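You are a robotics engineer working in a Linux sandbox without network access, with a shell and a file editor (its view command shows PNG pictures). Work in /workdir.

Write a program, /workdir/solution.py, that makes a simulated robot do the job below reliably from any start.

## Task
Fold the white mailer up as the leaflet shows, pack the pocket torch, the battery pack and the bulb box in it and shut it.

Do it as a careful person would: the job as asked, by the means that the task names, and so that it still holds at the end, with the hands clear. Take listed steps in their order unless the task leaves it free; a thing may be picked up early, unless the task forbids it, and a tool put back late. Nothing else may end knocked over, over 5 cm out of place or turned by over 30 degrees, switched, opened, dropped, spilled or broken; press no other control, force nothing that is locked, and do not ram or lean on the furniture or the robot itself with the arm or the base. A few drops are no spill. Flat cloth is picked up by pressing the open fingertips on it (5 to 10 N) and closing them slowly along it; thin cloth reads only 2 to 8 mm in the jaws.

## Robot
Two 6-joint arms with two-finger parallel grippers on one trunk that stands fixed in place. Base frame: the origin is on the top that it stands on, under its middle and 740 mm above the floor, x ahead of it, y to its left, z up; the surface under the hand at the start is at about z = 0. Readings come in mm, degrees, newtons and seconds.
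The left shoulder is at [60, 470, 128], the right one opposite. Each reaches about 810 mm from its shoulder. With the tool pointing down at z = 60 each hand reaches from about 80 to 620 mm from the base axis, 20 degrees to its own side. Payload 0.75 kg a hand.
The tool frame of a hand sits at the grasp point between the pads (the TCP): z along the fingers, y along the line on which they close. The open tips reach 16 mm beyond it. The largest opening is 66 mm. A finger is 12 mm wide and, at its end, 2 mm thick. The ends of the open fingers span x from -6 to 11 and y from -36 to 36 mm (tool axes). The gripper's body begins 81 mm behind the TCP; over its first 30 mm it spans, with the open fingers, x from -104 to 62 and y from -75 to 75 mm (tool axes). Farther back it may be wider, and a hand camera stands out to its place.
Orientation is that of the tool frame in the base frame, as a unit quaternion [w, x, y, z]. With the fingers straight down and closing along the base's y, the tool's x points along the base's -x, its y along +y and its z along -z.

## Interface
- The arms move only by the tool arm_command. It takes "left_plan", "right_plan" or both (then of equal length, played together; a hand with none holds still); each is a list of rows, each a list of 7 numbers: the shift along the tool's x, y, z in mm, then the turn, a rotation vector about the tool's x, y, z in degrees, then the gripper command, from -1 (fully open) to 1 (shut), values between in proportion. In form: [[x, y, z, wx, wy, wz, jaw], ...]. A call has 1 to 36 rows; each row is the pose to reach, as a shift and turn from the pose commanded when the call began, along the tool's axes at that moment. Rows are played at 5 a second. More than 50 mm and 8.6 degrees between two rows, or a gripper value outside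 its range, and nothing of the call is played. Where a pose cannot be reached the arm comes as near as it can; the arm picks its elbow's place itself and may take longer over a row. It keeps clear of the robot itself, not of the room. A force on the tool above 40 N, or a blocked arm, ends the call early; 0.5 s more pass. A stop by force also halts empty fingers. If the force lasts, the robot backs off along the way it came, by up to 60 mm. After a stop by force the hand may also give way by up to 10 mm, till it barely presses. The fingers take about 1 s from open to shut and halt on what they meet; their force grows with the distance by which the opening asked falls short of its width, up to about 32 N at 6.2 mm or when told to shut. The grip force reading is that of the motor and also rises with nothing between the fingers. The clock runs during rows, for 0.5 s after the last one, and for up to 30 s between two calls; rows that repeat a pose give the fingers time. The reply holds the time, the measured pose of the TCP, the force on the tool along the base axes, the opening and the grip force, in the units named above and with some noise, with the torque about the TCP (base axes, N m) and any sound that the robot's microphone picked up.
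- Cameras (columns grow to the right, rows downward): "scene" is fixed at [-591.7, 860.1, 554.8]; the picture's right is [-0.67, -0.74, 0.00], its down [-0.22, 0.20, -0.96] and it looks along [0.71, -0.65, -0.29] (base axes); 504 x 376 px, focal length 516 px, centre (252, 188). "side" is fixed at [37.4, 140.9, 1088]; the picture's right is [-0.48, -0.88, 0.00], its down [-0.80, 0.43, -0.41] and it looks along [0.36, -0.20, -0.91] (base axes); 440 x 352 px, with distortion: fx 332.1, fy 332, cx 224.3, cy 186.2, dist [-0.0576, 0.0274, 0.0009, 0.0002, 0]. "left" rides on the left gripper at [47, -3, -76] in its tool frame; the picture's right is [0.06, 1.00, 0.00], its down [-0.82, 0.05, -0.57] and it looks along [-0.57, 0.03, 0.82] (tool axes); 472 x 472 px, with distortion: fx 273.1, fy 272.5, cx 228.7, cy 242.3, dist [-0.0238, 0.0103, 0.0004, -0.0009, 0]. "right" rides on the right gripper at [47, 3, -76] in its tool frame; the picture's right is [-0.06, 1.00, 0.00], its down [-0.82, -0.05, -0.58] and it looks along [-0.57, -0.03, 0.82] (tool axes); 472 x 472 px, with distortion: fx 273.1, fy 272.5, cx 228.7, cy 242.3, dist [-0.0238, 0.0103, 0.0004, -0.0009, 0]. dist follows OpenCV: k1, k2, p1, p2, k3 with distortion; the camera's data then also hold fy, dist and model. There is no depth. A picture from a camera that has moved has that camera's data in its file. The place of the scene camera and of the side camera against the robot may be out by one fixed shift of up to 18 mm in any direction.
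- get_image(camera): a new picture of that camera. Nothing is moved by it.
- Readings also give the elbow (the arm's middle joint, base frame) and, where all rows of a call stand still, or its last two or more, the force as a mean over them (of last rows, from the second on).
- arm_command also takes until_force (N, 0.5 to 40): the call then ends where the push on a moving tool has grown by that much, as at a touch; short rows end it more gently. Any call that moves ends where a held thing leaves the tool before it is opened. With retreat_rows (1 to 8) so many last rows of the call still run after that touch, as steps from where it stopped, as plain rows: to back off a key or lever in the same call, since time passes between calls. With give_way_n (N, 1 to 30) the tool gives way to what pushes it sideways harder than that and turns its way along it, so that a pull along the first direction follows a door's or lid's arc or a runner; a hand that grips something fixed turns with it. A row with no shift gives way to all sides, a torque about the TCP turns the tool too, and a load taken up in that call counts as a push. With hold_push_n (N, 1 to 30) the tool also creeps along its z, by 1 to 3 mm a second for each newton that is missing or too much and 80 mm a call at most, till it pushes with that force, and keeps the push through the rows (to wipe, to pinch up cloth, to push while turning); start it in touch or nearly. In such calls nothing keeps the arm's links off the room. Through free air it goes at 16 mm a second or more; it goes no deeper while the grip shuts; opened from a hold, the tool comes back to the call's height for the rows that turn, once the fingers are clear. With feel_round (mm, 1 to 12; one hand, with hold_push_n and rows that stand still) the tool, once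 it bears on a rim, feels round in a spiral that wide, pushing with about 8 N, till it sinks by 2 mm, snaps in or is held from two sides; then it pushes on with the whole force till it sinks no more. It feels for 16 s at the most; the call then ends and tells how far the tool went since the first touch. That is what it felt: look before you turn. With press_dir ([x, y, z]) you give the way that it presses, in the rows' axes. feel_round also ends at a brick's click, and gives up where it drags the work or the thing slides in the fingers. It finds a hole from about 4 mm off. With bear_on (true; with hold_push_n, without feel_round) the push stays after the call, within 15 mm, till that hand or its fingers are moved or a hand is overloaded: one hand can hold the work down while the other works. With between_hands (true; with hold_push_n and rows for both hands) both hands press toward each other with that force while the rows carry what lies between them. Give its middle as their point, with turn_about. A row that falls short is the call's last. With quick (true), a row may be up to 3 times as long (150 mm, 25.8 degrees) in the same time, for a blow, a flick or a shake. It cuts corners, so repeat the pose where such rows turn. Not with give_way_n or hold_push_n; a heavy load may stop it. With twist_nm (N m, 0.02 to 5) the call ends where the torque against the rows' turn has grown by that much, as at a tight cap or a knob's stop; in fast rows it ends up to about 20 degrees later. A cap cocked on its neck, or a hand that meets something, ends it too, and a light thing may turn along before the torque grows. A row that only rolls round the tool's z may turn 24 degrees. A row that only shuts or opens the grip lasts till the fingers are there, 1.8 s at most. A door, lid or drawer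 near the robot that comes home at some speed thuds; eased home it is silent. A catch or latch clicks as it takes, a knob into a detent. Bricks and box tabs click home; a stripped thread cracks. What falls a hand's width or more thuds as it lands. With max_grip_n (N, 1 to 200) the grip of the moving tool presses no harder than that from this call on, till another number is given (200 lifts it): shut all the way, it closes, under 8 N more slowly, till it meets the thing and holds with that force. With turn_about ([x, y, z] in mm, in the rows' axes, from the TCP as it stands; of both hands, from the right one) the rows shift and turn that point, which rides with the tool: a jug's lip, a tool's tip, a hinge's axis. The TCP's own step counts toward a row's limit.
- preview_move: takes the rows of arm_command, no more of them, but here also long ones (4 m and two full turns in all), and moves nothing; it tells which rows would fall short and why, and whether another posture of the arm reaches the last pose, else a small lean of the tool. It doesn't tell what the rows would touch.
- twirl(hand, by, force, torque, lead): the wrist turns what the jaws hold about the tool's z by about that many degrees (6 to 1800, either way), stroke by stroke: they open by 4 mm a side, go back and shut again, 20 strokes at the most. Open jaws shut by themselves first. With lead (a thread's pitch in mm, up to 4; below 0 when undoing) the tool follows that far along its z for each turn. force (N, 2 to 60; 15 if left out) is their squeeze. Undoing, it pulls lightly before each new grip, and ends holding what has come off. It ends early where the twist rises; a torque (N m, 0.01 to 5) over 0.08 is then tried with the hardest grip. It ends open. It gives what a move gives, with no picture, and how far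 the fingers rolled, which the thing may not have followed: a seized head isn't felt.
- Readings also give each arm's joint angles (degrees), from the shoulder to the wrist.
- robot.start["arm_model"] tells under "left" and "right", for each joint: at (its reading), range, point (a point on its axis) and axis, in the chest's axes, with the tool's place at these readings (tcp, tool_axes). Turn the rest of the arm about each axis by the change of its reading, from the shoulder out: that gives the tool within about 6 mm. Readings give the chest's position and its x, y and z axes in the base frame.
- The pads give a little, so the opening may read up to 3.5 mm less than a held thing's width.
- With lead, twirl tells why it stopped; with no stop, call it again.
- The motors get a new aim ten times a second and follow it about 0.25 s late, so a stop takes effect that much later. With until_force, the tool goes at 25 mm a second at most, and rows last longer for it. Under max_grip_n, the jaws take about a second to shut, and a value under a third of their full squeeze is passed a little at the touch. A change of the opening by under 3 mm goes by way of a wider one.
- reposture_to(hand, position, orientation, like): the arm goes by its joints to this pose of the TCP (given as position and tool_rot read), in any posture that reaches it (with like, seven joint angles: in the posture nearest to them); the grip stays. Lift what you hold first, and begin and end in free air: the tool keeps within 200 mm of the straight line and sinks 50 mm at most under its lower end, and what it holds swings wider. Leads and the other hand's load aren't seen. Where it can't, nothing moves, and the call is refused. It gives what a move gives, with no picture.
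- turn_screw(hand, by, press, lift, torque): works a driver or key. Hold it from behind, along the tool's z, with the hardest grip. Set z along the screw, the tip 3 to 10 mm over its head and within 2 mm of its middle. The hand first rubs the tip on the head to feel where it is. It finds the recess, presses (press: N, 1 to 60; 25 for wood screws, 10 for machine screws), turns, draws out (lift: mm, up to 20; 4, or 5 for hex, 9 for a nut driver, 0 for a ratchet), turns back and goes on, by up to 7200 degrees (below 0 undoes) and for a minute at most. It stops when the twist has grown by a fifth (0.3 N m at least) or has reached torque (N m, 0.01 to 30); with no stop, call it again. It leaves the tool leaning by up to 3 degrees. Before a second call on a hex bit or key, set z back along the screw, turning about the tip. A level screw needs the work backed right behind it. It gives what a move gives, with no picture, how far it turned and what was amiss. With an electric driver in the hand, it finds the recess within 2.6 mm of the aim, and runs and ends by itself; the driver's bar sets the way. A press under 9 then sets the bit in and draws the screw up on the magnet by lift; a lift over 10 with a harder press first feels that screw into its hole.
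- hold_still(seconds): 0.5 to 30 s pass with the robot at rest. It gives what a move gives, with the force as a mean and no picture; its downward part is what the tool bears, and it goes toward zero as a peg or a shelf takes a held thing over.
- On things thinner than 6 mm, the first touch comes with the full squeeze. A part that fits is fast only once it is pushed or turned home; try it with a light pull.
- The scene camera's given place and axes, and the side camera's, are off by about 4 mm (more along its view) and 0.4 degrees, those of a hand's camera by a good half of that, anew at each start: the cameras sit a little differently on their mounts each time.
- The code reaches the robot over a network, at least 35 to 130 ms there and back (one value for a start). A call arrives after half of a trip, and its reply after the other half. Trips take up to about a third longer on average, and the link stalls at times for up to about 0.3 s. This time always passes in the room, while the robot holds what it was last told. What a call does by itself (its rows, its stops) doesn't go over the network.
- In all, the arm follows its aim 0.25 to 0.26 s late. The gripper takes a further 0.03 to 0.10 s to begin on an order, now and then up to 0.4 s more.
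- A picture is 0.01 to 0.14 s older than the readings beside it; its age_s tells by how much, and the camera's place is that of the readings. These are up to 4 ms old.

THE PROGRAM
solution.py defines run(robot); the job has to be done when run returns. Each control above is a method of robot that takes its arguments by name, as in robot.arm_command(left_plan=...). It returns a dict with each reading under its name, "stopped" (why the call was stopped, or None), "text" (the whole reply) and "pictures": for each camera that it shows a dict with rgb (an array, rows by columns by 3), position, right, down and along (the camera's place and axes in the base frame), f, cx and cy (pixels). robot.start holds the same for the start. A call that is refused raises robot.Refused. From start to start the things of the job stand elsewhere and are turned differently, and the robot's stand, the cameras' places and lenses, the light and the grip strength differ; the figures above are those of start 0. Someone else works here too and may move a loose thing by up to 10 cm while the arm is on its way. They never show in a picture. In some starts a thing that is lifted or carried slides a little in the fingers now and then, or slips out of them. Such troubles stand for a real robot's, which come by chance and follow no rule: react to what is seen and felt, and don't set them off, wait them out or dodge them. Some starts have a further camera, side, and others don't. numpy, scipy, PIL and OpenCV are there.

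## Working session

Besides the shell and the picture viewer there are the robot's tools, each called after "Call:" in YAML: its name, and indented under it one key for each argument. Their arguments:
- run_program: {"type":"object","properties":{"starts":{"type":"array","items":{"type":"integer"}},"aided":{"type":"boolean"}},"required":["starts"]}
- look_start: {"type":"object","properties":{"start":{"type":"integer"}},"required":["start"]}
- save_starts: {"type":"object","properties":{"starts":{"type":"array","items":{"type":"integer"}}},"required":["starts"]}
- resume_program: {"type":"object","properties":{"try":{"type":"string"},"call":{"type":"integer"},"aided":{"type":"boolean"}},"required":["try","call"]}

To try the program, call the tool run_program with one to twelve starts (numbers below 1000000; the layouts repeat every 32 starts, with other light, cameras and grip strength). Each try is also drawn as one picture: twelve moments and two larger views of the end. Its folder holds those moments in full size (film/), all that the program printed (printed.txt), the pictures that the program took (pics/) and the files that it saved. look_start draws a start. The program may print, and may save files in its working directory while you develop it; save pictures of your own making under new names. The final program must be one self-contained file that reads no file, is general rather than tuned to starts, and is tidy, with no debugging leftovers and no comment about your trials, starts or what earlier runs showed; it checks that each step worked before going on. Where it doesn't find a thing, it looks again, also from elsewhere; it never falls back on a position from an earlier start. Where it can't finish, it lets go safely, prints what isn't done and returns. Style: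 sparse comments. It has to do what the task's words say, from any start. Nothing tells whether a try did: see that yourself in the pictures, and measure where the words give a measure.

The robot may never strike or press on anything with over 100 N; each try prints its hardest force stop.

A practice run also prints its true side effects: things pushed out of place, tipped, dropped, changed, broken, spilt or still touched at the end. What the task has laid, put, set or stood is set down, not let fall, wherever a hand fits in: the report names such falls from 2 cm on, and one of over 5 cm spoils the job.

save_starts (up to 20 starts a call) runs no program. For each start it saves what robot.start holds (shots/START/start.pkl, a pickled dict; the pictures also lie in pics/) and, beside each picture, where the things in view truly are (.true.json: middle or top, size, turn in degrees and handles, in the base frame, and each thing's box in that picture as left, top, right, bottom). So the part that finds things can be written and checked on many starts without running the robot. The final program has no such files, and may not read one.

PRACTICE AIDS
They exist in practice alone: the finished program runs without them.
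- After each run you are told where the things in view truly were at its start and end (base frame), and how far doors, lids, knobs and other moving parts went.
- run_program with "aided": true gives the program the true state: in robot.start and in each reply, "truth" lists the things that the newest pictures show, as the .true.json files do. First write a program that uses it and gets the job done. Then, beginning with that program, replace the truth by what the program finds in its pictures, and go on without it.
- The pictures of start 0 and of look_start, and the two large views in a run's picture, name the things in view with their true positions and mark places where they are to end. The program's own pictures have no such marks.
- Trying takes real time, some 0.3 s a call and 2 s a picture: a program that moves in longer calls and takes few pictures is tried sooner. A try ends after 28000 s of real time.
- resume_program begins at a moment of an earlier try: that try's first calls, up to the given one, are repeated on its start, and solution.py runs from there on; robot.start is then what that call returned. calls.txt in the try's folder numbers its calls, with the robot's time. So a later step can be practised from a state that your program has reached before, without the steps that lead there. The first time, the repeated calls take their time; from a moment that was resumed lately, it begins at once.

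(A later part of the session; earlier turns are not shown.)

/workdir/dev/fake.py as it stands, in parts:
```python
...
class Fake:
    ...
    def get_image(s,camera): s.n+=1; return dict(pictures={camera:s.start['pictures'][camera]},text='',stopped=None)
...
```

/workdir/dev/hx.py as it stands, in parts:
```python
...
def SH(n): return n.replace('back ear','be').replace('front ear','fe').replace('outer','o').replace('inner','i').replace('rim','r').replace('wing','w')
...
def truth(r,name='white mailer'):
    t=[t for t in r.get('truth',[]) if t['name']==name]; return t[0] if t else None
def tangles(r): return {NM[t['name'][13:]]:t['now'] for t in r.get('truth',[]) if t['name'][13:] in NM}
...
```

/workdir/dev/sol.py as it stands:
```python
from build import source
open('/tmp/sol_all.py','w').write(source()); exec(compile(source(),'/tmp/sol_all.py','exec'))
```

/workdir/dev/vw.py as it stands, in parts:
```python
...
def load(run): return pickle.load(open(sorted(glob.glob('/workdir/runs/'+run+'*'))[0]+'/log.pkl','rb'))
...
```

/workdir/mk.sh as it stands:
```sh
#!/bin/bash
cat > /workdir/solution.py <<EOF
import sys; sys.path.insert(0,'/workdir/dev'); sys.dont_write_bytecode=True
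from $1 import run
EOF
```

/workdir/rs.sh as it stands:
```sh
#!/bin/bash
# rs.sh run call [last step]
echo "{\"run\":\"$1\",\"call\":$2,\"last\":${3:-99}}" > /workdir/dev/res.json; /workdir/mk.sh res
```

```bash
cd /workdir; cat src/e_look.py src/f_hands.py
```

```text
# ---------------------------------------------------------------- finding things

CENTRE = np.array([0, 54, 0])
TABLE_X, TABLE_Y, CELL = np.arange(0, 701, 5), np.arange(-560, 341, 5), 5
LID_FLAPS = ['tuck', 'wing+', 'wing-']
WIDE = (40, 30, 20, 14, 8, 5, 3)
LOOKOUTS = [(380, -370), (420, -130), (330, 140), (230, -420), (520, -380), (200, 150), (480, 130), (250, -150)]


def item_spheres(name, place):
    length, width, _ = ITEMS[name][0]
    return np.c_[apply(place, np.outer(np.linspace(-.5, .5, 4), EX) * (length - width * .6)), np.full(4, width * .62)]


class Eyes(Rig):
    """Keeps track of the mailer, the items and the free part of the table."""

    def __init__(self, robot):
        super().__init__(robot)
        self.items, self.free = {}, np.zeros((len(TABLE_X), len(TABLE_Y)))

    def note(self, what):
        pass

    def nearer(self, point):
        return self.left if point[1] > -30 else self.right

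    def bearing(self, arm, point):
        return deg(np.arctan2(*(point - arm.root)[1::-1]))

    def stand(self, arm, poses, costs=None):
        mate = self.other(arm)
        around = np.r_[self.card(wary=.1), mate.spheres(mate.q, 'all')]
        _, path = self.choose(arm, [[T, T] for T in poses], around, 'all', 40, costs)
        self.go(arm, path[0], None if arm.holds else 66)

    def park(self, arm):
        side = np.sign(arm.root[1])
        if side * arm.goal[1, 3] < 350 or arm.goal[2, 3] < 150:
            self.stand(arm, [tool(aim(-20 * side, 0, roll), [340, 380 * side, 170]) for roll in (0, 90, -90)])

    def gazes(self, arm, point, distance, turn, tilt):
        """Hand poses with the camera on a line to the point."""
        C = back(pose(aim(self.bearing(arm, point) + turn, tilt), point), distance)
        return [C @ pose(rot(EZ * spin)) @ inv(arm.mount) for spin in range(0, 360, 45)]

    def overlook(self, x, y):
        point = np.array([x, y, 0])
        arm = self.nearer(point)
        if not self.other(arm).holds:
            self.park(self.other(arm))
        tilts = (10, 22) if norm(point - arm.root) > 230 else (-30, -20)
        self.stand(arm, [T for tilt in tilts for T in self.gazes(arm, point, 400, 0, tilt)], np.repeat([0, 3], 8))
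        return self.picture(arm)

    def find_mailer(self):
        scene = self.call('get_image', camera='scene')['pictures']['scene']
        turns = range(0, 360, 5)
        score, self.M = View(scene, camera_pose(scene)).locate(self.angles, planar(300, -100, 0), 350, turns)
        for x, y in [np.clip(apply(self.M, CENTRE)[:2], (200, -330), (420, 200))] + LOOKOUTS[:3]:
            score, M = self.overlook(x, y).locate(self.angles, planar(x, y, 0), 250, turns)
            self.note(f'view found {score:.2f}')
            if score > .45:
                self.M = M
                return
        raise Trouble('the mailer is not in sight')

    def calibration_shots(self, arm):
        target, shots = apply(self.M, CENTRE), []
        toward = arm.root - target
        target += unit(toward * [1, 1, 0]) * np.interp(norm(toward), (320, 420, 520, 650), (-100, 0, 0, 130))
        self.park(self.other(arm))
        for tilt, roll, reach in ((12, 0, 260), (15, 70, 220), (25, 140, 230), (25, -140, 230), (15, -70, 220)):
            turns = [aim(self.bearing(arm, target), tilt + more, roll) for more in (0, 12, -20, -35)]
            poses = [pose(R, target - R @ apply(arm.mount, EZ * (reach + far))) for R in turns for far in (0, 30)]
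            try:
                self.stand(arm, poses)
            except Trouble:
                continue
            view = self.picture(arm)
            fit = max((Fit(view, M, {}, slide=(.01,) * 3, camera=(30, 6), reaches=WIDE + (3,))
                       for M in (self.M, view.locate({}, self.M, 130, range(-24, 25, 6))[1])), key=lambda f: f.score)
            self.note(f'view {fit.matched} {fit.share:.2f}')
            if fit.matched > 90 and fit.share > .6:
                covariance = 4 * fit.covariance[3:, 3:] + np.diag(np.repeat([.4, .1], 3) ** 2)
                shots.append((arm, view, fit.camera, np.linalg.inv(np.linalg.cholesky(covariance))))
        need(len(shots) > 2, f'the {arm.name} camera does not make out the blank')
        return shots

    def calibrate(self):
        """Learns the joints' and cameras' errors from pictures of the flat blank."""
        shots = self.calibration_shots(self.right) + self.calibration_shots(self.left)
        shifts = [camera_shift([s[1] for s in shots if s[0] is arm], arm.given_mount) for arm in self.arms]
        spread = np.r_[np.tile([1, .6, .6, 2, 1.2, 3, .5, .5, .5, .25, .25, .25], 2), 30, 30, 8]

        def adopt(x):
            v = x * spread
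            for arm, shift, own in zip(self.arms, shifts, v[:24].reshape(2, 12)):
                arm.offset, arm.mount = own[:6], pose(None, shift + own[6:9]) @ arm.given_mount @ pose(rot(own[9:]))
            return self.M @ planar(*v[24:])

        def errors(x):
            M = adopt(x)
            return np.concatenate([W @ delta(C, inv(M) @ arm.true_pose(view.posture) @ arm.mount)
                                   for arm, view, C, W in shots] + [x])

        best = least_squares(errors, np.zeros(len(spread)), loss='soft_l1', f_scale=2, max_nfev=20)
        agreed = best.cost < 7 * len(shots)
        self.M = adopt(best.x * agreed)
        self.note(f'cal {best.cost:.0f} {len(shots)} {self.left.offset} {self.right.offset}')
        need(agreed, 'the pictures of the blank do not agree')

    def chart(self, views):
        """Notes how far each spot of the table is from anything on it, and where the leaflet stands."""
        cells, corner = grid(TABLE_X, TABLE_Y), (TABLE_X[0], TABLE_Y[0])
        blank = cv2.dilate(views[0].shadow(self.M, {}, corner, self.free.shape, CELL), np.ones((7, 7))) > 0
        bare = np.any([v.under((np.abs(v.green) < .09) * (v.robot == 0), cells) for v in views], 0)
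        white = np.any([v.under(v.white, cells) > .3 for v in views], 0) & ~bare & ~blank
        self.free = CELL * cv2.distanceTransform(np.pad(bare | blank, 1).astype(np.uint8), cv2.DIST_L2, 5)[1:-1, 1:-1]
        white &= (cells[..., 0] > 380) & (np.abs(cells[..., 1] + 150) < 390)
        white = cv2.morphologyEx(cv2.morphologyEx(white.astype(np.uint8), cv2.MORPH_CLOSE, np.ones((3, 3))),
                                 cv2.MORPH_OPEN, np.ones((11, 11)))
        patch = cv2.connectedComponents(white)[1]
        white = patch == 1 + np.bincount(patch.ravel(), minlength=2)[1:].argmax()
        foot = [(TABLE_X[column.argmax()], y) for column, y in zip(white.T[::5], TABLE_Y[::5]) if column.any()]
        self.fixtures = np.r_[self.fixtures, np.reshape([(x + 20 + .4 * z, y, z, 20) for x, y in foot
                                                         for z in range(0, 270, 33)], (-1, 4))]
        self.note(f'view leaflet {np.array(foot[::3]).tolist()}')

    def spot(self, name, views, limit=.3):
        """Notes where the views show an item, or forgets its place."""
        near = self.items.pop(name, self.M)
        found = [(misfit + gap(near, P)[0] / 1000, P) for view in views for misfit, P in view.find(name)
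                 if misfit < limit and P[1, 3] < TABLE_Y[-1]]
        if found:
            self.items[name] = min(found, key=lambda f: f[0])[1]
        return bool(found)

    def search(self, name):
        places = sorted(LOOKOUTS, key=lambda xy: (xy[1] > 0) != (name == TORCH))
        return name in self.items or any(self.spot(name, [self.overlook(*xy)]) for xy in places)

    def seek(self, name):
        need(self.search(name), f'the {name} is not in sight')
        return self.items[name]

    def take_stock(self):
        self.find_mailer()
        self.calibrate()
        views = [self.overlook(*xy) for xy in LOOKOUTS[2::-1]]
        self.chart(views)
        for name in ITEMS:
            self.spot(name, views)
            self.note(f'item {name}')

    def adopt(self, fit, names=()):
        if fit.good:
            self.M, self.angles, self.doubts = fit.M, fit.angles, []
        self.note(f'look {fit.matched} {fit.share:.2f} {fit.bare:.2f} {fit.stray:.2f} ' + ' '.join(f'{n}~{fit.angles[n]:.0f}' for n in names))
        return fit.good

    def slack(self):
        """The creases that give a little, with their spread in degrees."""
        free = {'back': 2, 'lid': 2} if self.bent('back') > 45 else {}
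        return {**free, 'front': 2} if self.bent('front') > 45 > self.bent('rim-') else free

    def look(self, arm):
        """Corrects the mailer's place from where the hand stands; a large shift has to fit clearly better."""
        view, free = self.picture(arm), {**self.slack(), **{name: 4 for name in LID_FLAPS if self.bent('back') > 45}}
        near = Fit(view, self.M, self.angles, free, (3, 3, 1))
        far = Fit(view, self.M, self.angles, free, reaches=(24, 16, 10, 6, 4, 3))
        fit = far if far.score > 1.3 * near.score + 3 else near
        self.adopt(fit)
        need(not fit.wrong, 'the mailer is not where it was')

    def weigh(self, view, places, guesses, slide, reaches):
        """The best fit from any of the places (pose, creases), trying each guess at each named crease in turn."""
        free = {**self.slack(), **dict.fromkeys(guesses, 8)}
        fits = [Fit(view, M, angles, free, slide, reaches=reaches) for M, angles in places]
        fit = max(fits + [Fit(view, self.M, self.angles, free)], key=lambda f: f.score)
        for name, values in guesses.items():
            others = [Fit(view, fit.M, {**fit.angles, name: a}, free, reaches=(24, 14, 8, 5, 3)) for a in values]
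            fit = max([fit] + others, key=lambda f: f.score + 4 * (f is fit))
        return fit

    def viewpoint(self, arm, panels, distance, tilts):
        """Takes the hand to where its camera sees most of the mailer and of the named panels."""
        weight = 1 + 5 * np.isin(EDGE_PANEL, [list(PANELS).index(name) for name in panels])
        high = 'lid' in panels and self.bent('lid') < 72
        middle = CENTRE if self.bent('back') < 45 else (0, 25, 125) if high else (0, 0, 25)
        point, poses, seen = apply(self.M, middle), [], []
        for turn, tilt in itertools.product(range(-90, 91, 30), tilts):
            poses += self.gazes(arm, point, distance, turn, tilt)
            C = inv(self.M) @ poses[-1] @ arm.mount
            i, kind, *_ = in_sight(C[:3, 3], self.angles)
            P = apply(inv(C), folded(self.angles, EDGE_PANEL[i], EDGE_AT[i]))
            seen += [weight[i][(kind != FACE) & (norm(P[:, :2], axis=1) < .6 * P[:, 2])].sum()] * 8
        self.stand(arm, poses, 25 * (1 - np.array(seen) / max(seen)))

    def survey(self, arm, guesses=None, tilts=(12, 27, 42)):
        """Finds the mailer anew, and the angles of the creases that there are guesses for."""
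        guesses = guesses or {}
        shapes = [self.angles] + [{**self.angles, name: a} for name in ('back', 'lid') for a in guesses.get(name, ())]
        for distance, span, turn in ((260, 130, 36), (340, 160, 60), (410, 220, 180), *[(0, 300, 180)] * 2):
            if distance:
                self.viewpoint(arm, guesses, distance + 50 * bool(self.doubts), tilts)
            view = self.picture(arm) if distance else self.overlook(*LOOKOUTS[self.dice.integers(3)])
            places = [(view.locate(angles, self.M, span, range(-turn, turn + 1, 6))[1], angles) for angles in shapes]
            fit = self.weigh(view, [(self.M, self.angles)] + places, guesses, (20, 20, 8), WIDE)
            if self.adopt(fit, guesses):
                return fit
        raise Trouble('the mailer is not made out')


# ---------------------------------------------------------------- holding and moving things

BLANK = KDTree(GRID_AT[:, :2])
RIM_SPOTS = [(0, 245), (190, 0), (-190, 0), *itertools.product((105, -105), (-80, 170))]


def on_flap(name, angles, radius, along, behind=3):
    """A point behind a flap's outer face, in the mailer's frame and clear of the table."""
    a = angles.get(name, 0)
    p = apply(crease(name, angles), [radius * cos(a) + behind * sin(a), along, radius * sin(a) - behind * cos(a)])
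    return np.r_[p[:2], max(p[2], 4.5)]


class Hands(Eyes):
    def __init__(self, robot):
        super().__init__(robot)
        self.hands, self.inside = {1: self.left, -1: self.right}, set()

    def hold(self, arm, work, spots, changes, opening=66, force=18):
        """Presses the mailer down with both fingertips, out of the way of the other hand's work.

        A spot is (x, y, the way the hand points over the mailer)."""
        mate = self.other(arm)
        around = np.concatenate([self.card(*changes)] + [mate.spheres(q, 'all') for q in work])
        options = [tool(aim(azimuth, tilt, roll), [x, y, CARD + 5 * sin(tilt) - 1])
                   for (x, y, azimuth), tilt, roll in itertools.product(spots, (10, 20, 30, 40), (0, 180))]
        k, path = self.choose(arm, [[self.M @ raised(T, 25), self.M @ T] for T in options], around, 'roots')
        self.note(f'work hold {np.array(spots[k // 8])} {k % 8 // 2 * 10 + 10} {k % 2 * 180} cost {self.cost:.0f}')
        self.go(arm, path[0], opening)
        self.settle(arm)
        self.look(arm)
        self.lean_on(arm, self.M @ options[k], force)

    def lift_off(self, arm):
        arm.press = 0
        self.move(arm, raised(arm.goal, 25))

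    def work(self, arm, plan, variants, opening, moving=(), holder=None, fingers=None, costs=None):
        """Brings the hand to the start of the best variant of a plan, looks, and plans anew from there.

        A holder (spots, changes of the creases) has the other hand press the mailer down first."""
        mate = self.other(arm)
        other = mate.spheres(mate.q, 'all')
        if holder:
            x, y, azimuth = holder[0][0]
            T = self.M @ pose(aim(azimuth, 25), (x, y, 0))
            other = np.array([[*apply(T, -EZ * d), d * .55] for d in (25, 60, 115)])
        around = np.r_[self.card(but=moving), other]
        k, path = self.choose(arm, [plan(v) for v in variants], around, fingers, costs=costs)
        self.note(f'work {np.array(variants[k])} cost {self.cost:.0f}')
        self.go(arm, path[0], opening)
        if holder:
            self.hold(mate, path, *holder)
        self.settle(arm)
        self.look(arm)
        return plan(variants[k])

    def across(self, name, bent, radius, along, lean, finger, inward=0):
        """Tool pose with a flap between the fingers, leaning along its crease."""
        angles = {**self.angles, **bent}
        P = self.M @ crease(name, angles) @ pose(rot(-EY * angles.get(name, 0)))
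        return P @ tool(axes([-cos(lean), -sin(lean), 0], finger * EZ), [radius, along, inward])

    def seize(self, side, wall, goal=None):
        """Holds the mailer by the front or side wall at one end, slides it to any goal, and frees the other hand."""
        def plan(variant):
            T = self.across(name, {name: 90}, 43, along, *variant, inward)
            way = [T] + [blend(self.M, goal, t) @ inv(self.M) @ T for t in np.linspace(.1, 1, 10) if goal is not None]
            return [back(T, 55), *way, back(way[-1], 60)]

        arm = self.hands[side]
        name, along, leans, inward = (('front', 25 * side, (30 * side, 18 * side), 0) if wall == 'front' else
                                      ('outer' + MARK[side], -18 * side, (-30 * side, -15 * side, -42 * side), 3.3))
        self.release(self.other(arm))
        if arm.holds == name and goal is None:
            return
        self.release(arm)
        self.park(self.other(arm))
        self.survey(arm)
        variants, card = list(itertools.product(leans, (1, -1))), self.card(wary=.04)
        room = [min(distance(carry(T, BODY), card) for T in plan(v)[:2]) for v in variants]
        costs = 2 * np.maximum(0, 20 - np.array(room)) + [6 * (lean == 18 * side) for lean, _ in variants]
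        poses = self.work(arm, plan, variants, 30, PANELS, costs=costs)
        self.move(arm, *poses[:2], mm=10)
        self.grip(arm, 0, max_grip_n=22)
        arm.holds = name
        self.note(f'seized {arm.width}')
        need(abs(arm.width - 2.3 - 2 * inward) < 1.8 + inward / 2, f'the {arm.name} hand has missed the wall')
        if goal is not None:
            self.move(arm, *poses[2:-1], rest=2)
            self.M = goal
            self.note('carried#')

    def release(self, arm):
        if arm.holds in PANELS:
            arm.holds, arm.press = None, 0
            self.grip(arm, 26, max_grip_n=200)
            self.move(arm, back(arm.goal, 58), mm=20)

    def way_to(self, goal):
        """Places that take the flat blank to the goal: a shift, a turn about its middle and another shift."""
        low = self.fixtures[self.fixtures[:, 2] <= 20]
        things = np.concatenate([low] + [item_spheres(*item) for item in self.items.items()])
        weight = np.where(np.arange(len(things)) < len(low), 1, .06)
        start, end = (np.r_[apply(M, CENTRE)[:2], yaw_of(M)] for M in (self.M, goal))

        def cost(way):
            knots = np.concatenate([np.linspace(a, b, 1 + int(norm((b - a) / (30, 30, 8))), endpoint=False)
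                                    for a, b in zip(way, way[1:])])
            local = np.array([apply(inv(planar(*knot)), things[:, :3]) for knot in knots]) + CENTRE
            crowding = weight * np.maximum(0, 22 + things[:, 3] - BLANK.query(local[..., :2])[0])
            return crowding.max(1).sum() + len(knots) + 6 * np.any(way[1] != start), knots

        short, hubs = wrap(end[2] - start[2]), grid(range(215, 336, 20), range(-200, -59, 20)).reshape(-1, 3)[:, :2]
        hubs = [*hubs] + [start[:2]] * int(norm(hubs - start[:2], axis=1).min() < 25 or abs(short) < 4)
        turns = [short] + [short - 360 * np.sign(short)] * int(abs(short) > 110)
        way = min((np.array([start, [*hub, start[2]], [*hub, start[2] + turn], [*end[:2], start[2] + turn]])
                   for hub in hubs for turn in turns), key=lambda way: cost(way)[0])
        return np.diff(way, axis=0), [planar(*knot) @ pose(None, -CENTRE) for knot in cost(way)[1]]

    def slide(self, step):
        """Shifts the flat blank under the right fingertips, or turns it about the left ones; the step is x, y, yaw."""
        def moved(t):
            return pose(None, np.r_[step[:2] * t, 0]) @ self.M @ about(CENTRE, EZ * step[2] * t)

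        def plan(k):
            spot, tilt, roll = variants[k]
            spot = np.r_[spot, CARD - 1 + 4 * abs(sin(tilt))]
            points = [apply(moved(t), spot) for t in np.linspace(0, 1, 11)]
            ways = np.array([self.bearing(self.right, point) for point in points])
            rolls = roll + ways - ways[5] - step[2] * np.linspace(-.5, .5, 11)
            poses = [tool(aim(way, tilt, roll), point) for way, roll, point in zip(ways, rolls, points)]
            return [raised(poses[0], 25), *poses, raised(poses[-1], 25)]

        spots, holder = [CENTRE[:2]], None
        if step[2]:
            toward = self.bearing(self.left, self.M[:3, 3]) - yaw_of(self.M)
            spots = sorted(RIM_SPOTS, key=lambda spot: max(apply(moved(t), [*spot, 0])[1] for t in (0, 1)))[:3]
            holder = [(*CENTRE[:2], toward + more) for more in (0, 30, -30)], [], 0, 3
        variants = list(itertools.product(spots, (0, 15, 30, -20), (0, 90, -90)))
        costs = [4 * (k // 12) + 3 * (variant[1] < 0) for k, variant in enumerate(variants)]
        poses = self.work(self.right, plan, range(len(variants)), 0, holder=holder, costs=costs)
        self.move(self.right, poses[0], raised(poses[1], 1), mm=6)
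        self.bear(self.right, 10)
        self.right.press, self.right.drag = 12, .8
        push = np.interp(min(norm((T[:3, 3] - self.right.root)[:2]) for T in poses), (200, 380), (8, 14))
        self.play(self.right, self.right.line([poses[1]] * 3 + poses[2:-1], self.right.want, 6, 3),
                  hold_push_n=float(push), press_dir=(-poses[1][2, :3]).tolist())
        self.M = moved(1)
        self.note('slid')
        for arm in self.arms[0 if holder else 1:]:
            self.lift_off(arm)

    def holder(self, name):
        return next((arm for arm in self.arms if arm.holds == name), None)

    def pick(self, name, turn=None):
        """Picks an item up, unless it is in a hand already, and gives that hand.

        A turn of 0 grips it across and one of 90 lengthwise; without a turn, any grip and a steeper lean will do."""
        def plan(turn, lean):
            low = 3.5 + max(0, abs(lean) - 24) / 8 - height / 2
            T = self.items[name] @ tool(aim(turn, 0) @ rot(EY * lean), [0, 0, low])
            return [back(T, 55), T]

        length, width, height = ITEMS[name][0]
        ready = turn is not None
        turns = (turn, turn + 180) if ready else range(0, 360, 90 if length < 60 else 180)
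        grips = list(itertools.product(turns, (0, 12, 24) if ready else (0, 12, 24, 36, 46, -24, -36, -46)))
        costs = [abs(lean) * (1 if ready else .4) + turn % 180 / 20 for turn, lean in grips]
        for _ in range(7):
            if self.holder(name):
                return self.holder(name)
            arm = self.nearer(self.seek(name)[:3, 3])
            mate = self.other(arm)
            self.park(mate)
            around = np.r_[self.card(), mate.spheres(mate.q, 'all')]
            k, path = self.choose(arm, [plan(*grip) for grip in grips], around, 'roots', 90, costs)
            turn, arm.lean = grips[k]
            self.note(f'work grip {turn} {arm.lean} cost {self.cost:.0f}')
            self.go(arm, path[0], 66)
            self.settle(arm)
            if not self.spot(name, [self.picture(arm)]):
                continue
            self.note(f'item {name}')
            poses = min(plan(turn, arm.lean), plan(turn + 180, arm.lean), key=lambda p: gap(p[0], arm.goal)[1])
            if not alike(poses[0], arm.goal, 14, 14):
                continue
            span = length if turn % 180 else width
            opening = min(66, span + 24)
            self.move(arm, poses[0], back(poses[1], 20 + abs(arm.lean) / 3), openings=[66, opening])
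            self.settle(arm)
            self.move(arm, poses[1], mm=5, rest=1)
            self.grip(arm, 0, max_grip_n=22)
            self.note(f'gripped {arm.width}')
            if -5 < arm.width - span < 4:
                arm.holds, arm.grasp, arm.ready = name, inv(self.items.pop(name)) @ poses[1], ready
                arm.load = item_spheres(name, inv(arm.grasp))
            else:
                self.grip(arm, opening, max_grip_n=200)
            self.move(arm, raised(back(poses[1], 35), 10))
        raise Trouble(f'the {name} cannot be picked up')

    def set_down(self, arm, T, retreat):
        need(arm.width > 12, f'the {arm.holds} has slipped out')
        self.move(arm, back(T, 12), mm=10)
        self.settle(arm, 2)
        self.move(arm, T, mm=3, rest=2)
        self.note(f'down {arm.width}')
        arm.holds, arm.load = None, arm.load[:0]
        self.grip(arm, min(66, arm.width + 8), max_grip_n=200)
        self.move(arm, back(T, 15), mm=5)
        self.move(arm, back(T, retreat), mm=15)

    def put_aside(self, name, keep_off):
        """Takes an item that is in a hand, within the spheres or close by a shoulder to the nearest bare spot."""
        keep_off = np.r_[keep_off, [[*arm.root[:2], 0, 165] for arm in self.arms]]
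        if not self.holder(name) and distance(item_spheres(name, self.seek(name)), keep_off) > 0:
            return
        arm, (length, _, height) = self.pick(name), ITEMS[name][0]
        cells = grid(TABLE_X, TABLE_Y)[::3, ::3][self.free[::3, ::3] > length / 2 + 20]
        around = np.concatenate([keep_off] + [item_spheres(*item) + [0, 0, 0, 25] for item in self.items.items()])
        cells = cells[(cdist(cells, around[:, :3]) - around[:, 3]).min(1) > length / 2 + 16]
        cells = cells[np.argsort(norm(cells - arm.goal[:3, 3], axis=1))[:40]]
        need(len(cells), f'there is no room for the {name}')
        places = [raised(planar(*cell[:2], self.bearing(arm, cell) + turn), height / 2)
                  for cell in cells for turn in range(0, 360, 90)]
        k, path = self.choose(arm, [[raised(P @ arm.grasp, dz) for dz in (45, 1)] for P in places],
                              costs=np.arange(len(places)) / 40)
        self.go(arm, path[0])
        self.settle(arm)
        self.set_down(arm, raised(places[k] @ arm.grasp, 1), 55)
        self.items[name] = places[k]
        self.note(f'item {name}')

    def footprint(self):
        return np.c_[apply(self.M, folded(self.angles, GRID_PANEL, GRID_AT) * [1, 1, 0]), np.full(len(GRID_AT), 15)]

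    def recover(self):
        """Lets go of the mailer and takes both hands off it; an item stays in the hand."""
        self.doubts = [{'back': a, 'lid': 0} for a in (45, 70, 90, 110)]
        for arm in self.arms:
            if arm.holds in PANELS or arm.width < 12:
                arm.holds, arm.load = None, arm.load[:0]
            arm.press = 0
            for way in (back(arm.at, 55), raised(arm.at, 55), back(arm.at, 25)):
                try:
                    if not arm.holds:
                        self.grip(arm, min(66, arm.width + 16), max_grip_n=200)
                    if arm.at[2, 3] < 240:
                        self.move(arm, way)
                    break
                except (Trouble, self.robot.Refused):
                    continue
```

```bash
cd /workdir; ls runs | tail -20; ls runs/077_start437 runs/077_start437/pics | head -120; cat runs/077_start437/printed.txt; sed -n 485,560p runs/077_start437/calls.txt | cut -c1-260
```

```text
074_start299
075_start299
076_start297
077_start416
077_start418
077_start423
077_start431
077_start433
077_start434
077_start435
077_start436
077_start437
077_start438
077_start439
077_start447
078_start416
078_start423
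078_start433
078_start434
078_start437
runs/077_start437:
calls.txt
film
film.png
pics
printed.txt
solution.py

runs/077_start437/pics:
000_left.json
000_left.png
000_right.json
000_right.png
000_scene.json
000_scene.png
000_side.json
000_side.png
001_scene.json
001_scene.png
003_right.json
003_right.png
005_right.json
005_right.png
008_right.json
008_right.png
010_right.json
010_right.png
013_right.json
013_right.png
015_right.json
015_right.png
019_left.json
019_left.png
021_left.json
021_left.png
023_left.json
023_left.png
026_left.json
026_left.png
028_left.json
028_left.png
030_left.json
030_left.png
034_right.json
034_right.png
036_right.json
036_right.png
039_right.json
039_right.png
045_left.json
045_left.png
057_left.json
057_left.png
060_left.json
060_left.png
081_right.json
081_right.png
100_right.json
100_right.png
124_right.json
124_right.png
133_right.json
133_right.png
143_left.json
143_left.png
151_right.json
151_right.png
165_right.json
165_right.png
171_right.json
171_right.png
179_right.json
179_right.png
188_left.json
188_left.png
197_right.json
197_right.png
210_right.json
210_right.png
217_left.json
217_left.png
226_right.json
226_right.png
237_right.json
237_right.png
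243_right.json
243_right.png
251_right.json
251_right.png
254_right.json
254_right.png
259_right.json
259_right.png
269_right.json
269_right.png
276_left.json
276_left.png
285_right.json
285_right.png
296_right.json
296_right.png
299_left.json
299_left.png
306_left.json
306_left.png
315_left.json
315_left.png
323_right.json
323_right.png
331_left.json
331_left.png
340_left.json
340_left.png
354_right.json
354_right.png
357_right.json
357_right.png
361_right.json
361_right.png
367_left.json
At packing: the mailer is not where it was
At packing: the mailer is not made out
At packing: the left hand finds no way
At packing: the left hand finds no way
At packing: the mailer is not where it was
Not done: packing, the left wing, the tuck flap, the right wing, the lid, shutting
485 778.2 s reposture_to
486 778.2 s get_image
487 780.6 s reposture_to
488 780.6 s get_image
489 782.0 s arm_command
490 783.6 s arm_command
491 785.3 s arm_command
492 786.7 s arm_command
493 788.1 s reposture_to
494 789.8 s reposture_to
495 791.0 s reposture_to
496 792.0 s arm_command
497 792.9 s arm_command
498 793.0 s get_image
499 795.0 s arm_command
500 795.7 s arm_command
501 797.3 s arm_command
502 799.8 s reposture_to
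503 801.3 s reposture_to
504 801.3 s get_image
505 804.0 s reposture_to
506 804.0 s get_image
507 805.8 s reposture_to
508 805.8 s get_image
509 807.9 s reposture_to
510 808.0 s get_image
511 810.5 s reposture_to
512 810.5 s get_image
513 811.9 s arm_command
514 814.0 s reposture_to
515 814.1 s get_image
516 816.4 s reposture_to
517 816.4 s get_image
518 818.9 s reposture_to
519 819.8 s arm_command
520 820.8 s arm_command
521 822.1 s arm_command
522 823.1 s arm_command
523 824.0 s arm_command
524 826.0 s arm_command
525 827.0 s arm_command
526 828.1 s arm_command
527 829.3 s arm_command
528 832.3 s reposture_to
529 833.9 s arm_command
530 835.8 s reposture_to
531 835.9 s get_image
532 837.5 s arm_command
533 839.6 s reposture_to
534 839.6 s get_image
535 841.9 s arm_command
536 843.8 s arm_command
537 847.0 s arm_command
538 848.0 s arm_command
539 849.1 s arm_command
540 850.9 s reposture_to
541 852.0 s arm_command
542 854.3 s reposture_to
543 854.4 s get_image
544 856.5 s reposture_to
545 858.0 s reposture_to
546 858.9 s arm_command
547 859.9 s arm_command
548 859.9 s get_image
549 861.3 s arm_command
550 862.3 s arm_command
551 863.2 s arm_command
552 865.0 s arm_command
553 866.7 s arm_command
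554 868.1 s arm_command
555 869.8 s reposture_to
556 871.3 s reposture_to
557 872.3 s arm_command
558 873.8 s arm_command
559 875.5 s reposture_to
560 875.6 s get_image
```

```bash
cd /workdir/dev; cat hx.py; cat rs.sh; cat tsh.py; cat pp.py; cat dry.sh; cat sum.sh
```

```text
from sol import *
import pickle,glob,time,os
np.set_printoptions(suppress=True,precision=1,linewidth=250)
NM={'front wall':'front','back wall':'back','lid':'lid','tuck flap':'tuck'}
for a,t in (('left','-'),('right','+')):
    NM.update({f'{a} back ear':'back ear'+t,f'{a} front ear':'front ear'+t,f'{a} lid wing':'wing'+t,f'{a} outer wall':'outer'+t,f'{a} wall top':'rim'+t,f'{a} inner wall':'inner'+t})
def SH(n): return n.replace('back ear','be').replace('front ear','fe').replace('outer','o').replace('inner','i').replace('rim','r').replace('wing','w')
def S(v): return '('+','.join(str(int(round(x))) for x in v)+')'
def out(*a):
    with open('dbg.txt','a') as f: print(*a,file=f)
def truth(r,name='white mailer'):
    t=[t for t in r.get('truth',[]) if t['name']==name]; return t[0] if t else None
def tangles(r): return {NM[t['name'][13:]]:t['now'] for t in r.get('truth',[]) if t['name'][13:] in NM}
def tpose(r,name='white mailer'):
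    m=truth(r,name); return planar(*m['centre'][:2],m['yaw']) if m else None
class Dev(Job):
    def __init__(s,robot):
        s.log=[]; s.n=0; s.ta={}; s.shown={}; s.last=None; s.tag=''; s.ti={}; s.clock=0; s.marks=True; super().__init__(robot)
    def call(s,name,**k):
        r=super().call(name,**k); s.n+=1; s.ta.update(tangles(r)); s.clock=r.get('clock',s.clock)
        s.ti.update({t['name']:t for t in r.get('truth',[]) if t['name'] in ITEMS})
        if 'hand' in k: s.last=k['hand']
        for h in ('left','right'):
            if h+'_plan' in k: s.last=h
        s.log.append(dict(n=s.n,name=name,args=k if name!='arm_command' else None,r=r,M=s.M,ang=dict(s.angles),ta=dict(s.ta),tag=s.tag,arms={a.name:dict(q=a.q,want=a.want,off=a.offset,X=a.mount,X0=a.given_mount,T=a.at,width=a.width) for a in s.arms}))
        t=r.get('text','')
        snd=[l for l in t.split('\n') if any(w in l for w in ('sound','heard','click','thud','short by','out of reach'))]
        if r.get('stopped') or snd: out(f'  {s.n} !!',r.get('stopped') or '',*[l[:150] for l in snd])
        return r
    def note(s,what):
        s.tag=what.strip('#')
        if what.endswith('#'): s.call('get_image',camera=getattr(s,'cam','scene'))
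        r=s.log[-1]['r'] if s.log else {}; o=f'{s.n:3d} {s.tag}:'
        if getattr(s,'quiet',None) and what.startswith(s.quiet): return
        for k,v in sorted(s.ta.items()):
            if abs(v-s.shown.get(k,0))>1.5: o+=f' {SH(k)}={v:.0f}'; s.shown[k]=v
        m=truth(r)
        if m and s.M is not None: o+=f" M{S([*apply(inv(s.M),m['centre'])[:2],wrap(m['yaw']-yaw_of(s.M))])}"+(f" t{m['tilt']}" if m['tilt'] else '')
        if s.last and s.M is not None and not what.startswith(('look','work','view','cal')):
            a=getattr(s,s.last); I=inv(s.M); o+=f' {a.name[0]}{S(apply(I@a.at,[4,0,16]))} e{S(I[:3,:3]@(a.at-a.goal)[:3,3])} F{S(I[:3,:3]@a.force)}'
        if what.startswith(('pris','pinch')): o+=f" g{r.get(s.last+'_gripper_force')}"
        if what.startswith('item'):
            nm=what[5:]; P=s.items.get(nm); t=s.ti.get(nm)
            o=f'{s.n:3d} {s.tag}: '+('none' if P is None else f'{S(P[:2,3])}'+(f" err{S([*apply(inv(P),t['centre'])[:2],wrap(t['yaw']-yaw_of(P))])}" if t else ''))
        if what.startswith(('put','down')):
            o+=' '+' '.join(f"{k[:3]}{S([*apply(inv(s.M),t['centre']),wrap(t['yaw']-yaw_of(s.M)),t['tilt']])}" for k,t in s.ti.items())
        if what.startswith('STEP'):
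            s.step=[n for n,_ in Job.steps(s)].index(what[5:])
            o+=f' clock {s.clock:.0f}'
            if s.marks and s.n: s.mark(str(s.n))
        out(o)
    def mark(s,name):
        robot,log=s.robot,s.log; s.robot=None; s.log=[]; pickle.dump(s,open(f'mark_{name}.pkl','wb')); s.robot,s.log=robot,log
    def choose(s,arm,options,around=None,fingers=None,limit=60,costs=None):
        s.cost=99
        try: return super().choose(arm,options,around,fingers,limit,costs)
        finally:
            if s.cost>float(os.environ.get('WHY',999)):
                m=s.other(arm); A=np.r_[s.fixtures,m.spheres(m.q,'all') if around is None else around]; I=inv(s.M); rows=[]
                for k,poses in enumerate(options):
                    for q in arm.postures(poses[0]):
                        try: p=arm.line(poses,q-arm.offset,25,8)
                        except Trouble as e: rows.append((999,f'      {k} {e} q{S(q)}')); continue
                        c=s.clearance(arm,p,A,fingers); i=c.argmin(); P=arm.spheres(p[i],fingers); D=cdist(P[:,:3],A[:,:3])-P[:,3:]-A[:,3]; a,b=np.unravel_index(D.argmin(),D.shape)
                        f=np.abs(np.diff(p,axis=0)).max(); ro=min(map(arm.room,p)); q5=np.abs(p[:,4]).min()
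                        rows.append((max(0,f-14)+max(0,10-ro)+max(0,14-q5)+1.5*max(0,20-c.min()),f'      {k} fast {f:.0f} room {ro:.0f} q5 {q5:.0f} clear {c.min():.0f} at {i}/{len(p)} sph{a} {D.min():.0f} vs {S(apply(I,A[b,:3]))} q{S(p[0])}'))
                for r in sorted(rows)[:int(os.environ.get('TOP',3))]: out(r[1])
    def route(s,arm,q,legs):
        way=super().route(arm,q,legs); w=[arm.want,*way]; short=[legs.get(a.tobytes()+b.tobytes(),0) for a,b in zip(w,w[1:])]
        if sum(short)>12: out(f'{s.n:3d} ROUTE {arm.name} short {S(short)}',*[S(x) for x in w])
        return way
    def steps(s): return Job.steps(s)[getattr(s,'first',0):getattr(s,'lastt',99)+1]
    def sync(s): s.angles.update(s.ta)
    def save(s):
        for e in s.log:
            if e['name']!='get_image': e['r']={k:v for k,v in e['r'].items() if k!='pictures'}
        pickle.dump(s.log,open('log.pkl','wb'))
def restore(robot,run,name):
    j=pickle.load(open(glob.glob(f'/workdir/runs/{run}*/mark_{name}.pkl')[0],'rb')); j.robot=robot; j.clicks=0
    j.call('hold_still',seconds=.5)
    for a in j.arms: a.sent=None; a.press=getattr(a,'press',0)
    return j
from vw import *
import sys
for run in sorted(sum((glob.glob('/workdir/runs/'+g+'*') for g in sys.argv[1:]),[])):
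    try: L=pickle.load(open(run+'/log.pkl','rb'))
    except: continue
    K=[k for k,e in enumerate(L) if e['tag']=='propped']
    if not K: continue
    rows=[]
    for a,b in zip(L[K[0]:],L[K[0]+1:]):
        if b['tag'].startswith('shut ') and b['tag']!=a['tag'] and b['tag'][5].isdigit() and len(rows)<13: rows.append(f"{a['ta']['lid']:.0f}/{a['ta']['tuck']:.0f}")
    t=L[K[0]]['ta']
    print(run[14:17],run[23:],f"w{t['wing+']:.0f},{t['wing-']:.0f}",*rows[3:12],'end',L[-1]['ta']['lid'],'fresh' if 'lid' in tangles(L[-1]['r']) or any('lid' in tangles(e['r']) for e in L[-5:]) else 'old')
import cv2,numpy as np,glob,sys
run=glob.glob(f'/workdir/runs/{sys.argv[1]}*')[0]; w=int(sys.argv[3]); nc=int(sys.argv[4])
F=sorted(glob.glob(run+'/pics/*.png'),key=lambda p:int(p.split('/')[-1].split('_')[0])); ims=[]
for f in (eval('F'+sys.argv[2]) if sys.argv[2][0]=='[' else [f for f in F if f.split('/')[-1].split('_')[0] in sys.argv[2].split(',')]):
    im=cv2.resize(cv2.imread(f)[::-1,::-1].copy(),(w,w),interpolation=cv2.INTER_AREA); cv2.putText(im,f.split('/')[-1][:-4],(5,16),0,.5,(0,0,255),2); ims.append(im)
while len(ims)%nc: ims.append(ims[0]*0)
cv2.imwrite('/workdir/pics/b.png',np.vstack([np.hstack(ims[i:i+nc]) for i in range(0,len(ims),nc)]))
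#!/bin/bash
cd /workdir/dev; export OMP_NUM_THREADS=1 OPENBLAS_NUM_THREADS=1
M='look,over,front done,raised,dwelt,back done,ear,prised,rim,rolled,turn,side done,shut ,wing,tuck,propped,seized,carried,gripped,down,put,STEP the,STEP sh,STEP fi,view leaf'
timeout 570 python3 fk.py "$1" "$M" > /tmp/d0.txt 2>&1 & timeout 570 python3 fk.py "$2" "$M" > /tmp/d1.txt 2>&1; wait; cat /tmp/d0.txt /tmp/d1.txt > /tmp/d.txt
awk '/^start/{print $2": "s" t"$4; s=""} /STEP lay/{on=1} /^start|STEP pack/{on=0} on&&/item/{s=s" "substr($3,1,3)$5} on&&/slid/{s=s" slid"} /cost/{c=$0; sub(/.*cost /,"",c); if (c+0>'${1:-20}') s=s" COST"c$1} /TROUBLE|close|Error|CAL/{s=s" "$0}' /tmp/d.txt | cut -c1-220cat: rs.sh: No such file or directory
```

```bash
cd /workdir/dev; sed -n 440,486p ../runs/077_start437/calls.txt | tr '\n' ';' | cut -c1-1500; ls ../runs/077_start437/pics | grep png | sort -n | awk -F_ '$1>440' | tr '\n' ' '; ls ../runs/077_start437/film; cat ../rs.sh; cat peek.py
```

```text
440 693.8 s arm_command;441 693.8 s get_image;442 695.8 s arm_command;443 696.5 s arm_command;444 698.5 s arm_command;445 699.6 s arm_command;446 701.1 s arm_command;447 705.3 s arm_command;448 706.6 s arm_command;449 708.6 s arm_command;450 708.6 s get_image;451 710.6 s arm_command;452 712.6 s reposture_to;453 712.6 s get_image;454 720.7 s arm_command;455 724.1 s arm_command;456 728.6 s arm_command;457 731.4 s arm_command;458 737.4 s arm_command;459 739.5 s arm_command;460 740.3 s arm_command;461 741.8 s arm_command;462 742.8 s arm_command;463 745.1 s arm_command;464 747.1 s arm_command;465 749.6 s arm_command;466 750.7 s arm_command;467 751.9 s arm_command;468 753.9 s reposture_to;469 755.7 s arm_command;470 757.5 s reposture_to;471 758.8 s arm_command;472 758.9 s get_image;473 760.5 s arm_command;474 761.9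 s reposture_to;475 762.9 s arm_command;476 763.9 s arm_command;477 763.9 s get_image;478 766.1 s arm_command;479 767.6 s arm_command;480 770.6 s arm_command;481 771.5 s arm_command;482 772.7 s arm_command;483 774.8 s reposture_to;484 776.1 s arm_command;485 778.2 s reposture_to;486 778.2 s get_image;
441_right.png 452_right.png 456_right.png 477_right.png 482_right.png 486_left.png 492_left.png 501_left.png 504_left.png 524_right.png 529_right.png 539_left.png 541_left.png 551_left.png 557_left.png 559_left.png 561_left.png 563_right.png 566_left.png 569_left.png 571_left.png 585_right.png 588_right.png 598_left.png 603_left.png 621_left.png 623_left.png 634_left.png 645_left.png 00_0s.png
01_35s.png
02_69s.png
03_104s.png
04_149s.png
05_207s.png
06_322s.png
07_452s.png
08_590s.png
09_690s.png
10_811s.png
11_911s.png
#!/bin/bash
# rs.sh run call [last step]
echo "{\"run\":\"$1\",\"call\":$2,\"last\":${3:-99}}" > /workdir/dev/res.json; /workdir/mk.sh res
from hx import *
def run(robot):
    seen={}
    for p,az,tilt in (((250,20,230),60,10),((300,-20,160),90,25),((380,0,150),120,20),((240,0,150),45,0)):
        x,y,z,w=Rotation.from_matrix(aim(az,tilt)).as_quat().tolist()
        try: robot.reposture_to(hand='right',position=list(p),orientation=[w,x,y,z])
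        except Exception as e: print(e); continue
        seen.update(tangles(robot.get_image(camera='right')))
    print({SH(k):v for k,v in seen.items()})
```

```bash
cd /workdir/dev; python3 pp.py 077_start437 '477,482,486,492,501,504,524,529,539,541,551,557' 330 4; python3 - <<E
import json,glob
for n in (477,482,486,492,501,504,524,529,539,541,551,557,559,561):
    f=glob.glob(f'/workdir/runs/077_start437/pics/{n}_*.json')[0]; j=json.load(open(f)); print(n,f[-10:],{k:j[k] for k in j if k in('position','along','clock','time')})
E
grep get_image ../runs/077_start437/calls.txt | tail -32 | tr '\n' ';'
```

```text
477 right.json {'position': [343.8, -196.1, 252.3], 'along': [-0.1711, 0.3993, -0.9007]}
482 right.json {'position': [311.5, -176.1, 194.0], 'along': [0.3777, -0.0029, -0.9259]}
486 _left.json {'position': [323.4, 85.1, 228.6], 'along': [-0.0822, -0.6929, -0.7163]}
492 _left.json {'position': [269.1, 102.0, 120.8], 'along': [0.5529, 0.0137, -0.8331]}
501 _left.json {'position': [267.8, 102.2, 165.9], 'along': [0.5509, 0.0069, -0.8346]}
504 _left.json {'position': [273.0, 202.0, 112.3], 'along': [0.5808, -0.5038, -0.6395]}
524 right.json {'position': [341.8, -195.0, 251.6], 'along': [-0.1777, 0.406, -0.8964]}
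529 right.json {'position': [349.2, -177.1, 189.4], 'along': [0.1283, -0.0168, -0.9916]}
539 _left.json {'position': [192.4, 185.3, 328.1], 'along': [0.2688, -0.6334, -0.7257]}
541 _left.json {'position': [49.5, 213.7, 152.8], 'along': [0.5387, 0.1207, -0.8338]}
551 _left.json {'position': [353.9, -1.9, 185.7], 'along': [-0.4009, 0.5518, -0.7313]}
557 _left.json {'position': [210.4, 154.7, 399.2], 'along': [0.1617, -0.413, -0.8963]}
559 _left.json {'position': [189.1, 30.2, 500.0], 'along': [0.182, 0.0108, -0.9833]}
561 _left.json {'position': [190.6, 77.4, 570.7], 'along': [0.1515, -0.0914, -0.9842]}
378 588.4 s get_image;383 593.1 s get_image;389 603.2 s get_image;393 608.1 s get_image;403 623.4 s get_image;407 628.1 s get_image;427 676.1 s get_image;432 681.5 s get_image;436 688.0 s get_image;441 693.8 s get_image;450 708.6 s get_image;453 712.6 s get_image;472 758.9 s get_image;477 763.9 s get_image;486 778.2 s get_image;488 780.6 s get_image;498 793.0 s get_image;504 801.3 s get_image;506 804.0 s get_image;508 805.8 s get_image;510 808.0 s get_image;512 810.5 s get_image;515 814.1 s get_image;517 816.4 s get_image;531 835.9 s get_image;534 839.6 s get_image;543 854.4 s get_image;548 859.9 s get_image;560 875.6 s get_image;562 877.5 s get_image;567 882.9 s get_image;573 891.0 s get_image;
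```

View /workdir/pics/b.png

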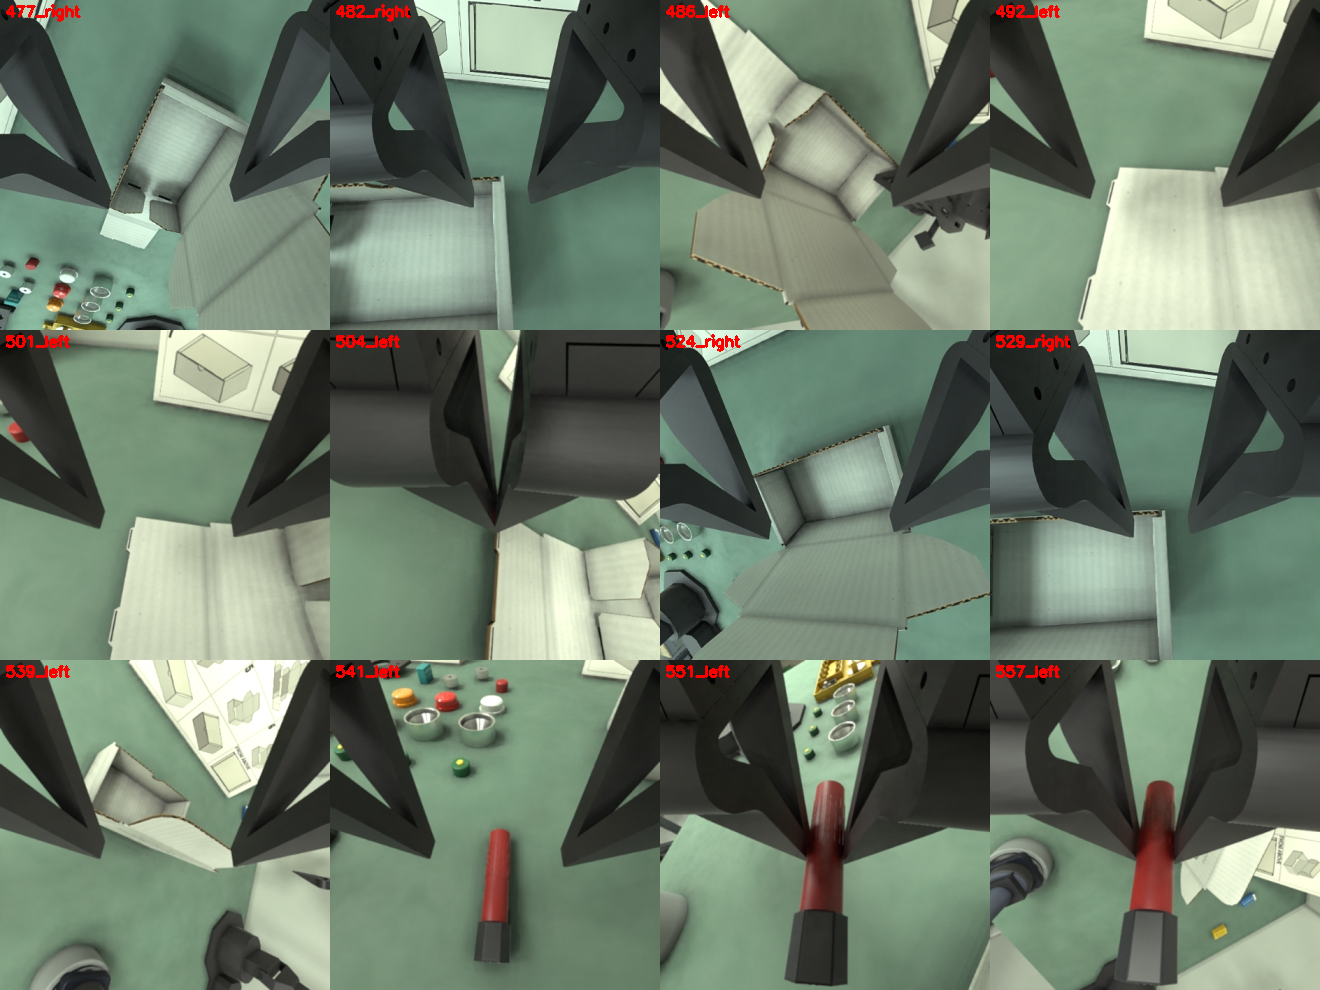

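```bash
cd /workdir/dev; cat > where.py <<'E'
from hx import *
def run(robot):
    s=robot.start
    print({k:s[k] for k in s if 'joint' in k or k.endswith('position') or 'force' in k})
    r=robot.get_image(camera='scene'); m=truth(r); print(m and (m['centre'],m['yaw'],m['tilt']), {SH(k):v for k,v in tangles(r).items()})
E
../mk.sh where
```

```text
(no output)
```

Call:
resume_program:
  try: "077_start437"
  call: 492
  aided: true

```text
start 437: the program ran to its end; ended at 787 s after 1 calls; force stops 0; side effects: pocket torch is still touched; picture: runs/079_start437/film.png
truly, at the start (base frame, mm): white mailer middle [176.0, -196.0, 2.0], turned -96.0 degrees; pocket torch middle [296.0, 142.0, 9.0], turned -131.0 degrees; white mailer inside top [180.0, -196.0, 3.0], turned -96.0 degrees; battery pack middle [424.0, -351.0, 8.0], turned 49.0 degrees; bulb box middle [308.0, -428.0, 8.0], turned -13.0 degrees; driver block middle [453.0, 440.0, 13.0], turned -90.0 degrees; lens disc middle [358.0, 435.0, 9.0], turned -90.0 degrees; alloy thumb nut middle [433.0, 380.0, 9.0], turned 90.0 degrees; lens disc middle [358.0, 360.0, 9.0], turned -90.0 degrees; reflector cup middle [278.0, 435.0, 12.0], turned -90.0 degrees; alloy thumb nut middle [483.0, 335.0, 9.0], turned 90.0 degrees; reflector cup middle [278.0, 360.0, 12.0], turned -90.0 degrees; white mailer right lid wing middle [331.0, -313.0, 2.0], turned to 0.0 degrees (shut 90.0, open 0.0); lens disc middle [358.0, 285.0, 9.0], turned -90.0 degrees; switch cap middle [438.0, 285.0, 8.0], turned -90.0 degrees; lamp module middle [208.0, 435.0, 8.0], turned -90.0 degrees
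truly, at the end (base frame, mm): white mailer middle [291.0, 22.0, 2.0], turned 91.0 degrees; pocket torch middle [88.0, 220.0, 56.0], turned -171.0 degrees; white mailer inside top [287.0, 22.0, 3.0], turned 91.0 degrees; battery pack middle [484.0, -393.0, 8.0], turned 11.0 degrees; bulb box middle [365.0, -467.0, 8.0], turned 1.0 degrees; lamp module middle [208.0, 285.0, 8.0], turned -90.0 degrees; white mailer right lid wing middle [227.0, 121.0, 115.0], turned to 0.1 degrees (shut 90.0, open 0.0); lamp module middle [208.0, 360.0, 8.0], turned -90.0 degrees; reflector cup middle [278.0, 285.0, 12.0], turned -90.0 degrees; white mailer right back ear middle [258.0, 106.0, 34.0], turned to 89.4 degrees (shut 90.0, open 0.0); white mailer right wall top middle [291.0, 107.0, 65.0], turned to 80.2 degrees (shut 90.0, open 0.0); white mailer right outer wall middle [291.0, 110.0, 33.0], turned to 89.6 degrees (shut 90.0, open 0.0); white mailer right inner wall middle [291.0, 103.0, 35.0], turned to 99.1 degrees (shut 90.0, open 0.0); reflector cup middle [278.0, 360.0, 12.0], turned -90.0 degrees; white mailer lid middle [228.0, 21.0, 115.0], turned to 0.5 degrees (shut 90.0, open 0.0); white mailer back wall middle [236.0, 21.0, 33.0], turned to 84.4 degrees (shut 90.0, open 0.0)
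truly, parts that move: white mailer right lid wing turns from 90 (shut) to 0 (open) degrees: 0 at the start, 0 to 0.1 on the way, 0.1 at the end; white mailer right back ear turns from 90 (shut) to 0 (open) degrees: 0 at the start, -16.4 to 144.5 on the way, 89.4 at the end; white mailer right outer wall turns from 90 (shut) to 0 (open) degrees: -0 at the start, -0.1 to 90.4 on the way, 89.6 at the end; white mailer back wall turns from 90 (shut) to 0 (open) degrees: -0 at the start, -0 to 143.6 on the way, 84.4 at the end; white mailer right wall top turns from 90 (shut) to 0 (open) degrees: 0 at the start, -0.5 to 93.7 on the way, 80.2 at the end; white mailer lid turns from 90 (shut) to 0 (open) degrees: -0 at the start, -0.1 to 10.3 on the way, 0.5 at the end; white mailer left back ear turns from 90 (shut) to 0 (open) degrees: 0 at the start, -16.4 to 149 on the way, 89.4 at the end; white mailer front wall turns from 90 (shut) to 0 (open) degrees: 0 at the start, 0 to 145.2 on the way, 89.7 at the end
{'left_position': [95.9, 226.4, 66.1], 'left_ft_force': [0.3, 0.5, -4.0], 'left_gripper_force': 19.6, 'left_joint angles': [80.5, -11.2, 0.0, 135.2, 1.6, 56.7, 88.6], 'right_position': [346.4, -386.7, 186.9], 'right_ft_force': [3.5, 0.5, 0.7], 'right_gripper_force': 0.1, 'right_joint angles': [17.6, -11.9, 0.0, 111.0, -2.1, 79.3, 84.8], "left joints allow a turn about the tool's z of": [260.0, -80.0], 'chest position': [-0.0, 0.1, 127.9]}
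([291.0, 22.0, 2.0], 91.0, 0) {'w+': 0.1, 'be+': 89.4, 'r+': 80.2, 'o+': 89.6, 'i+': 99.1, 'lid': 0.5, 'back': 84.4}
```

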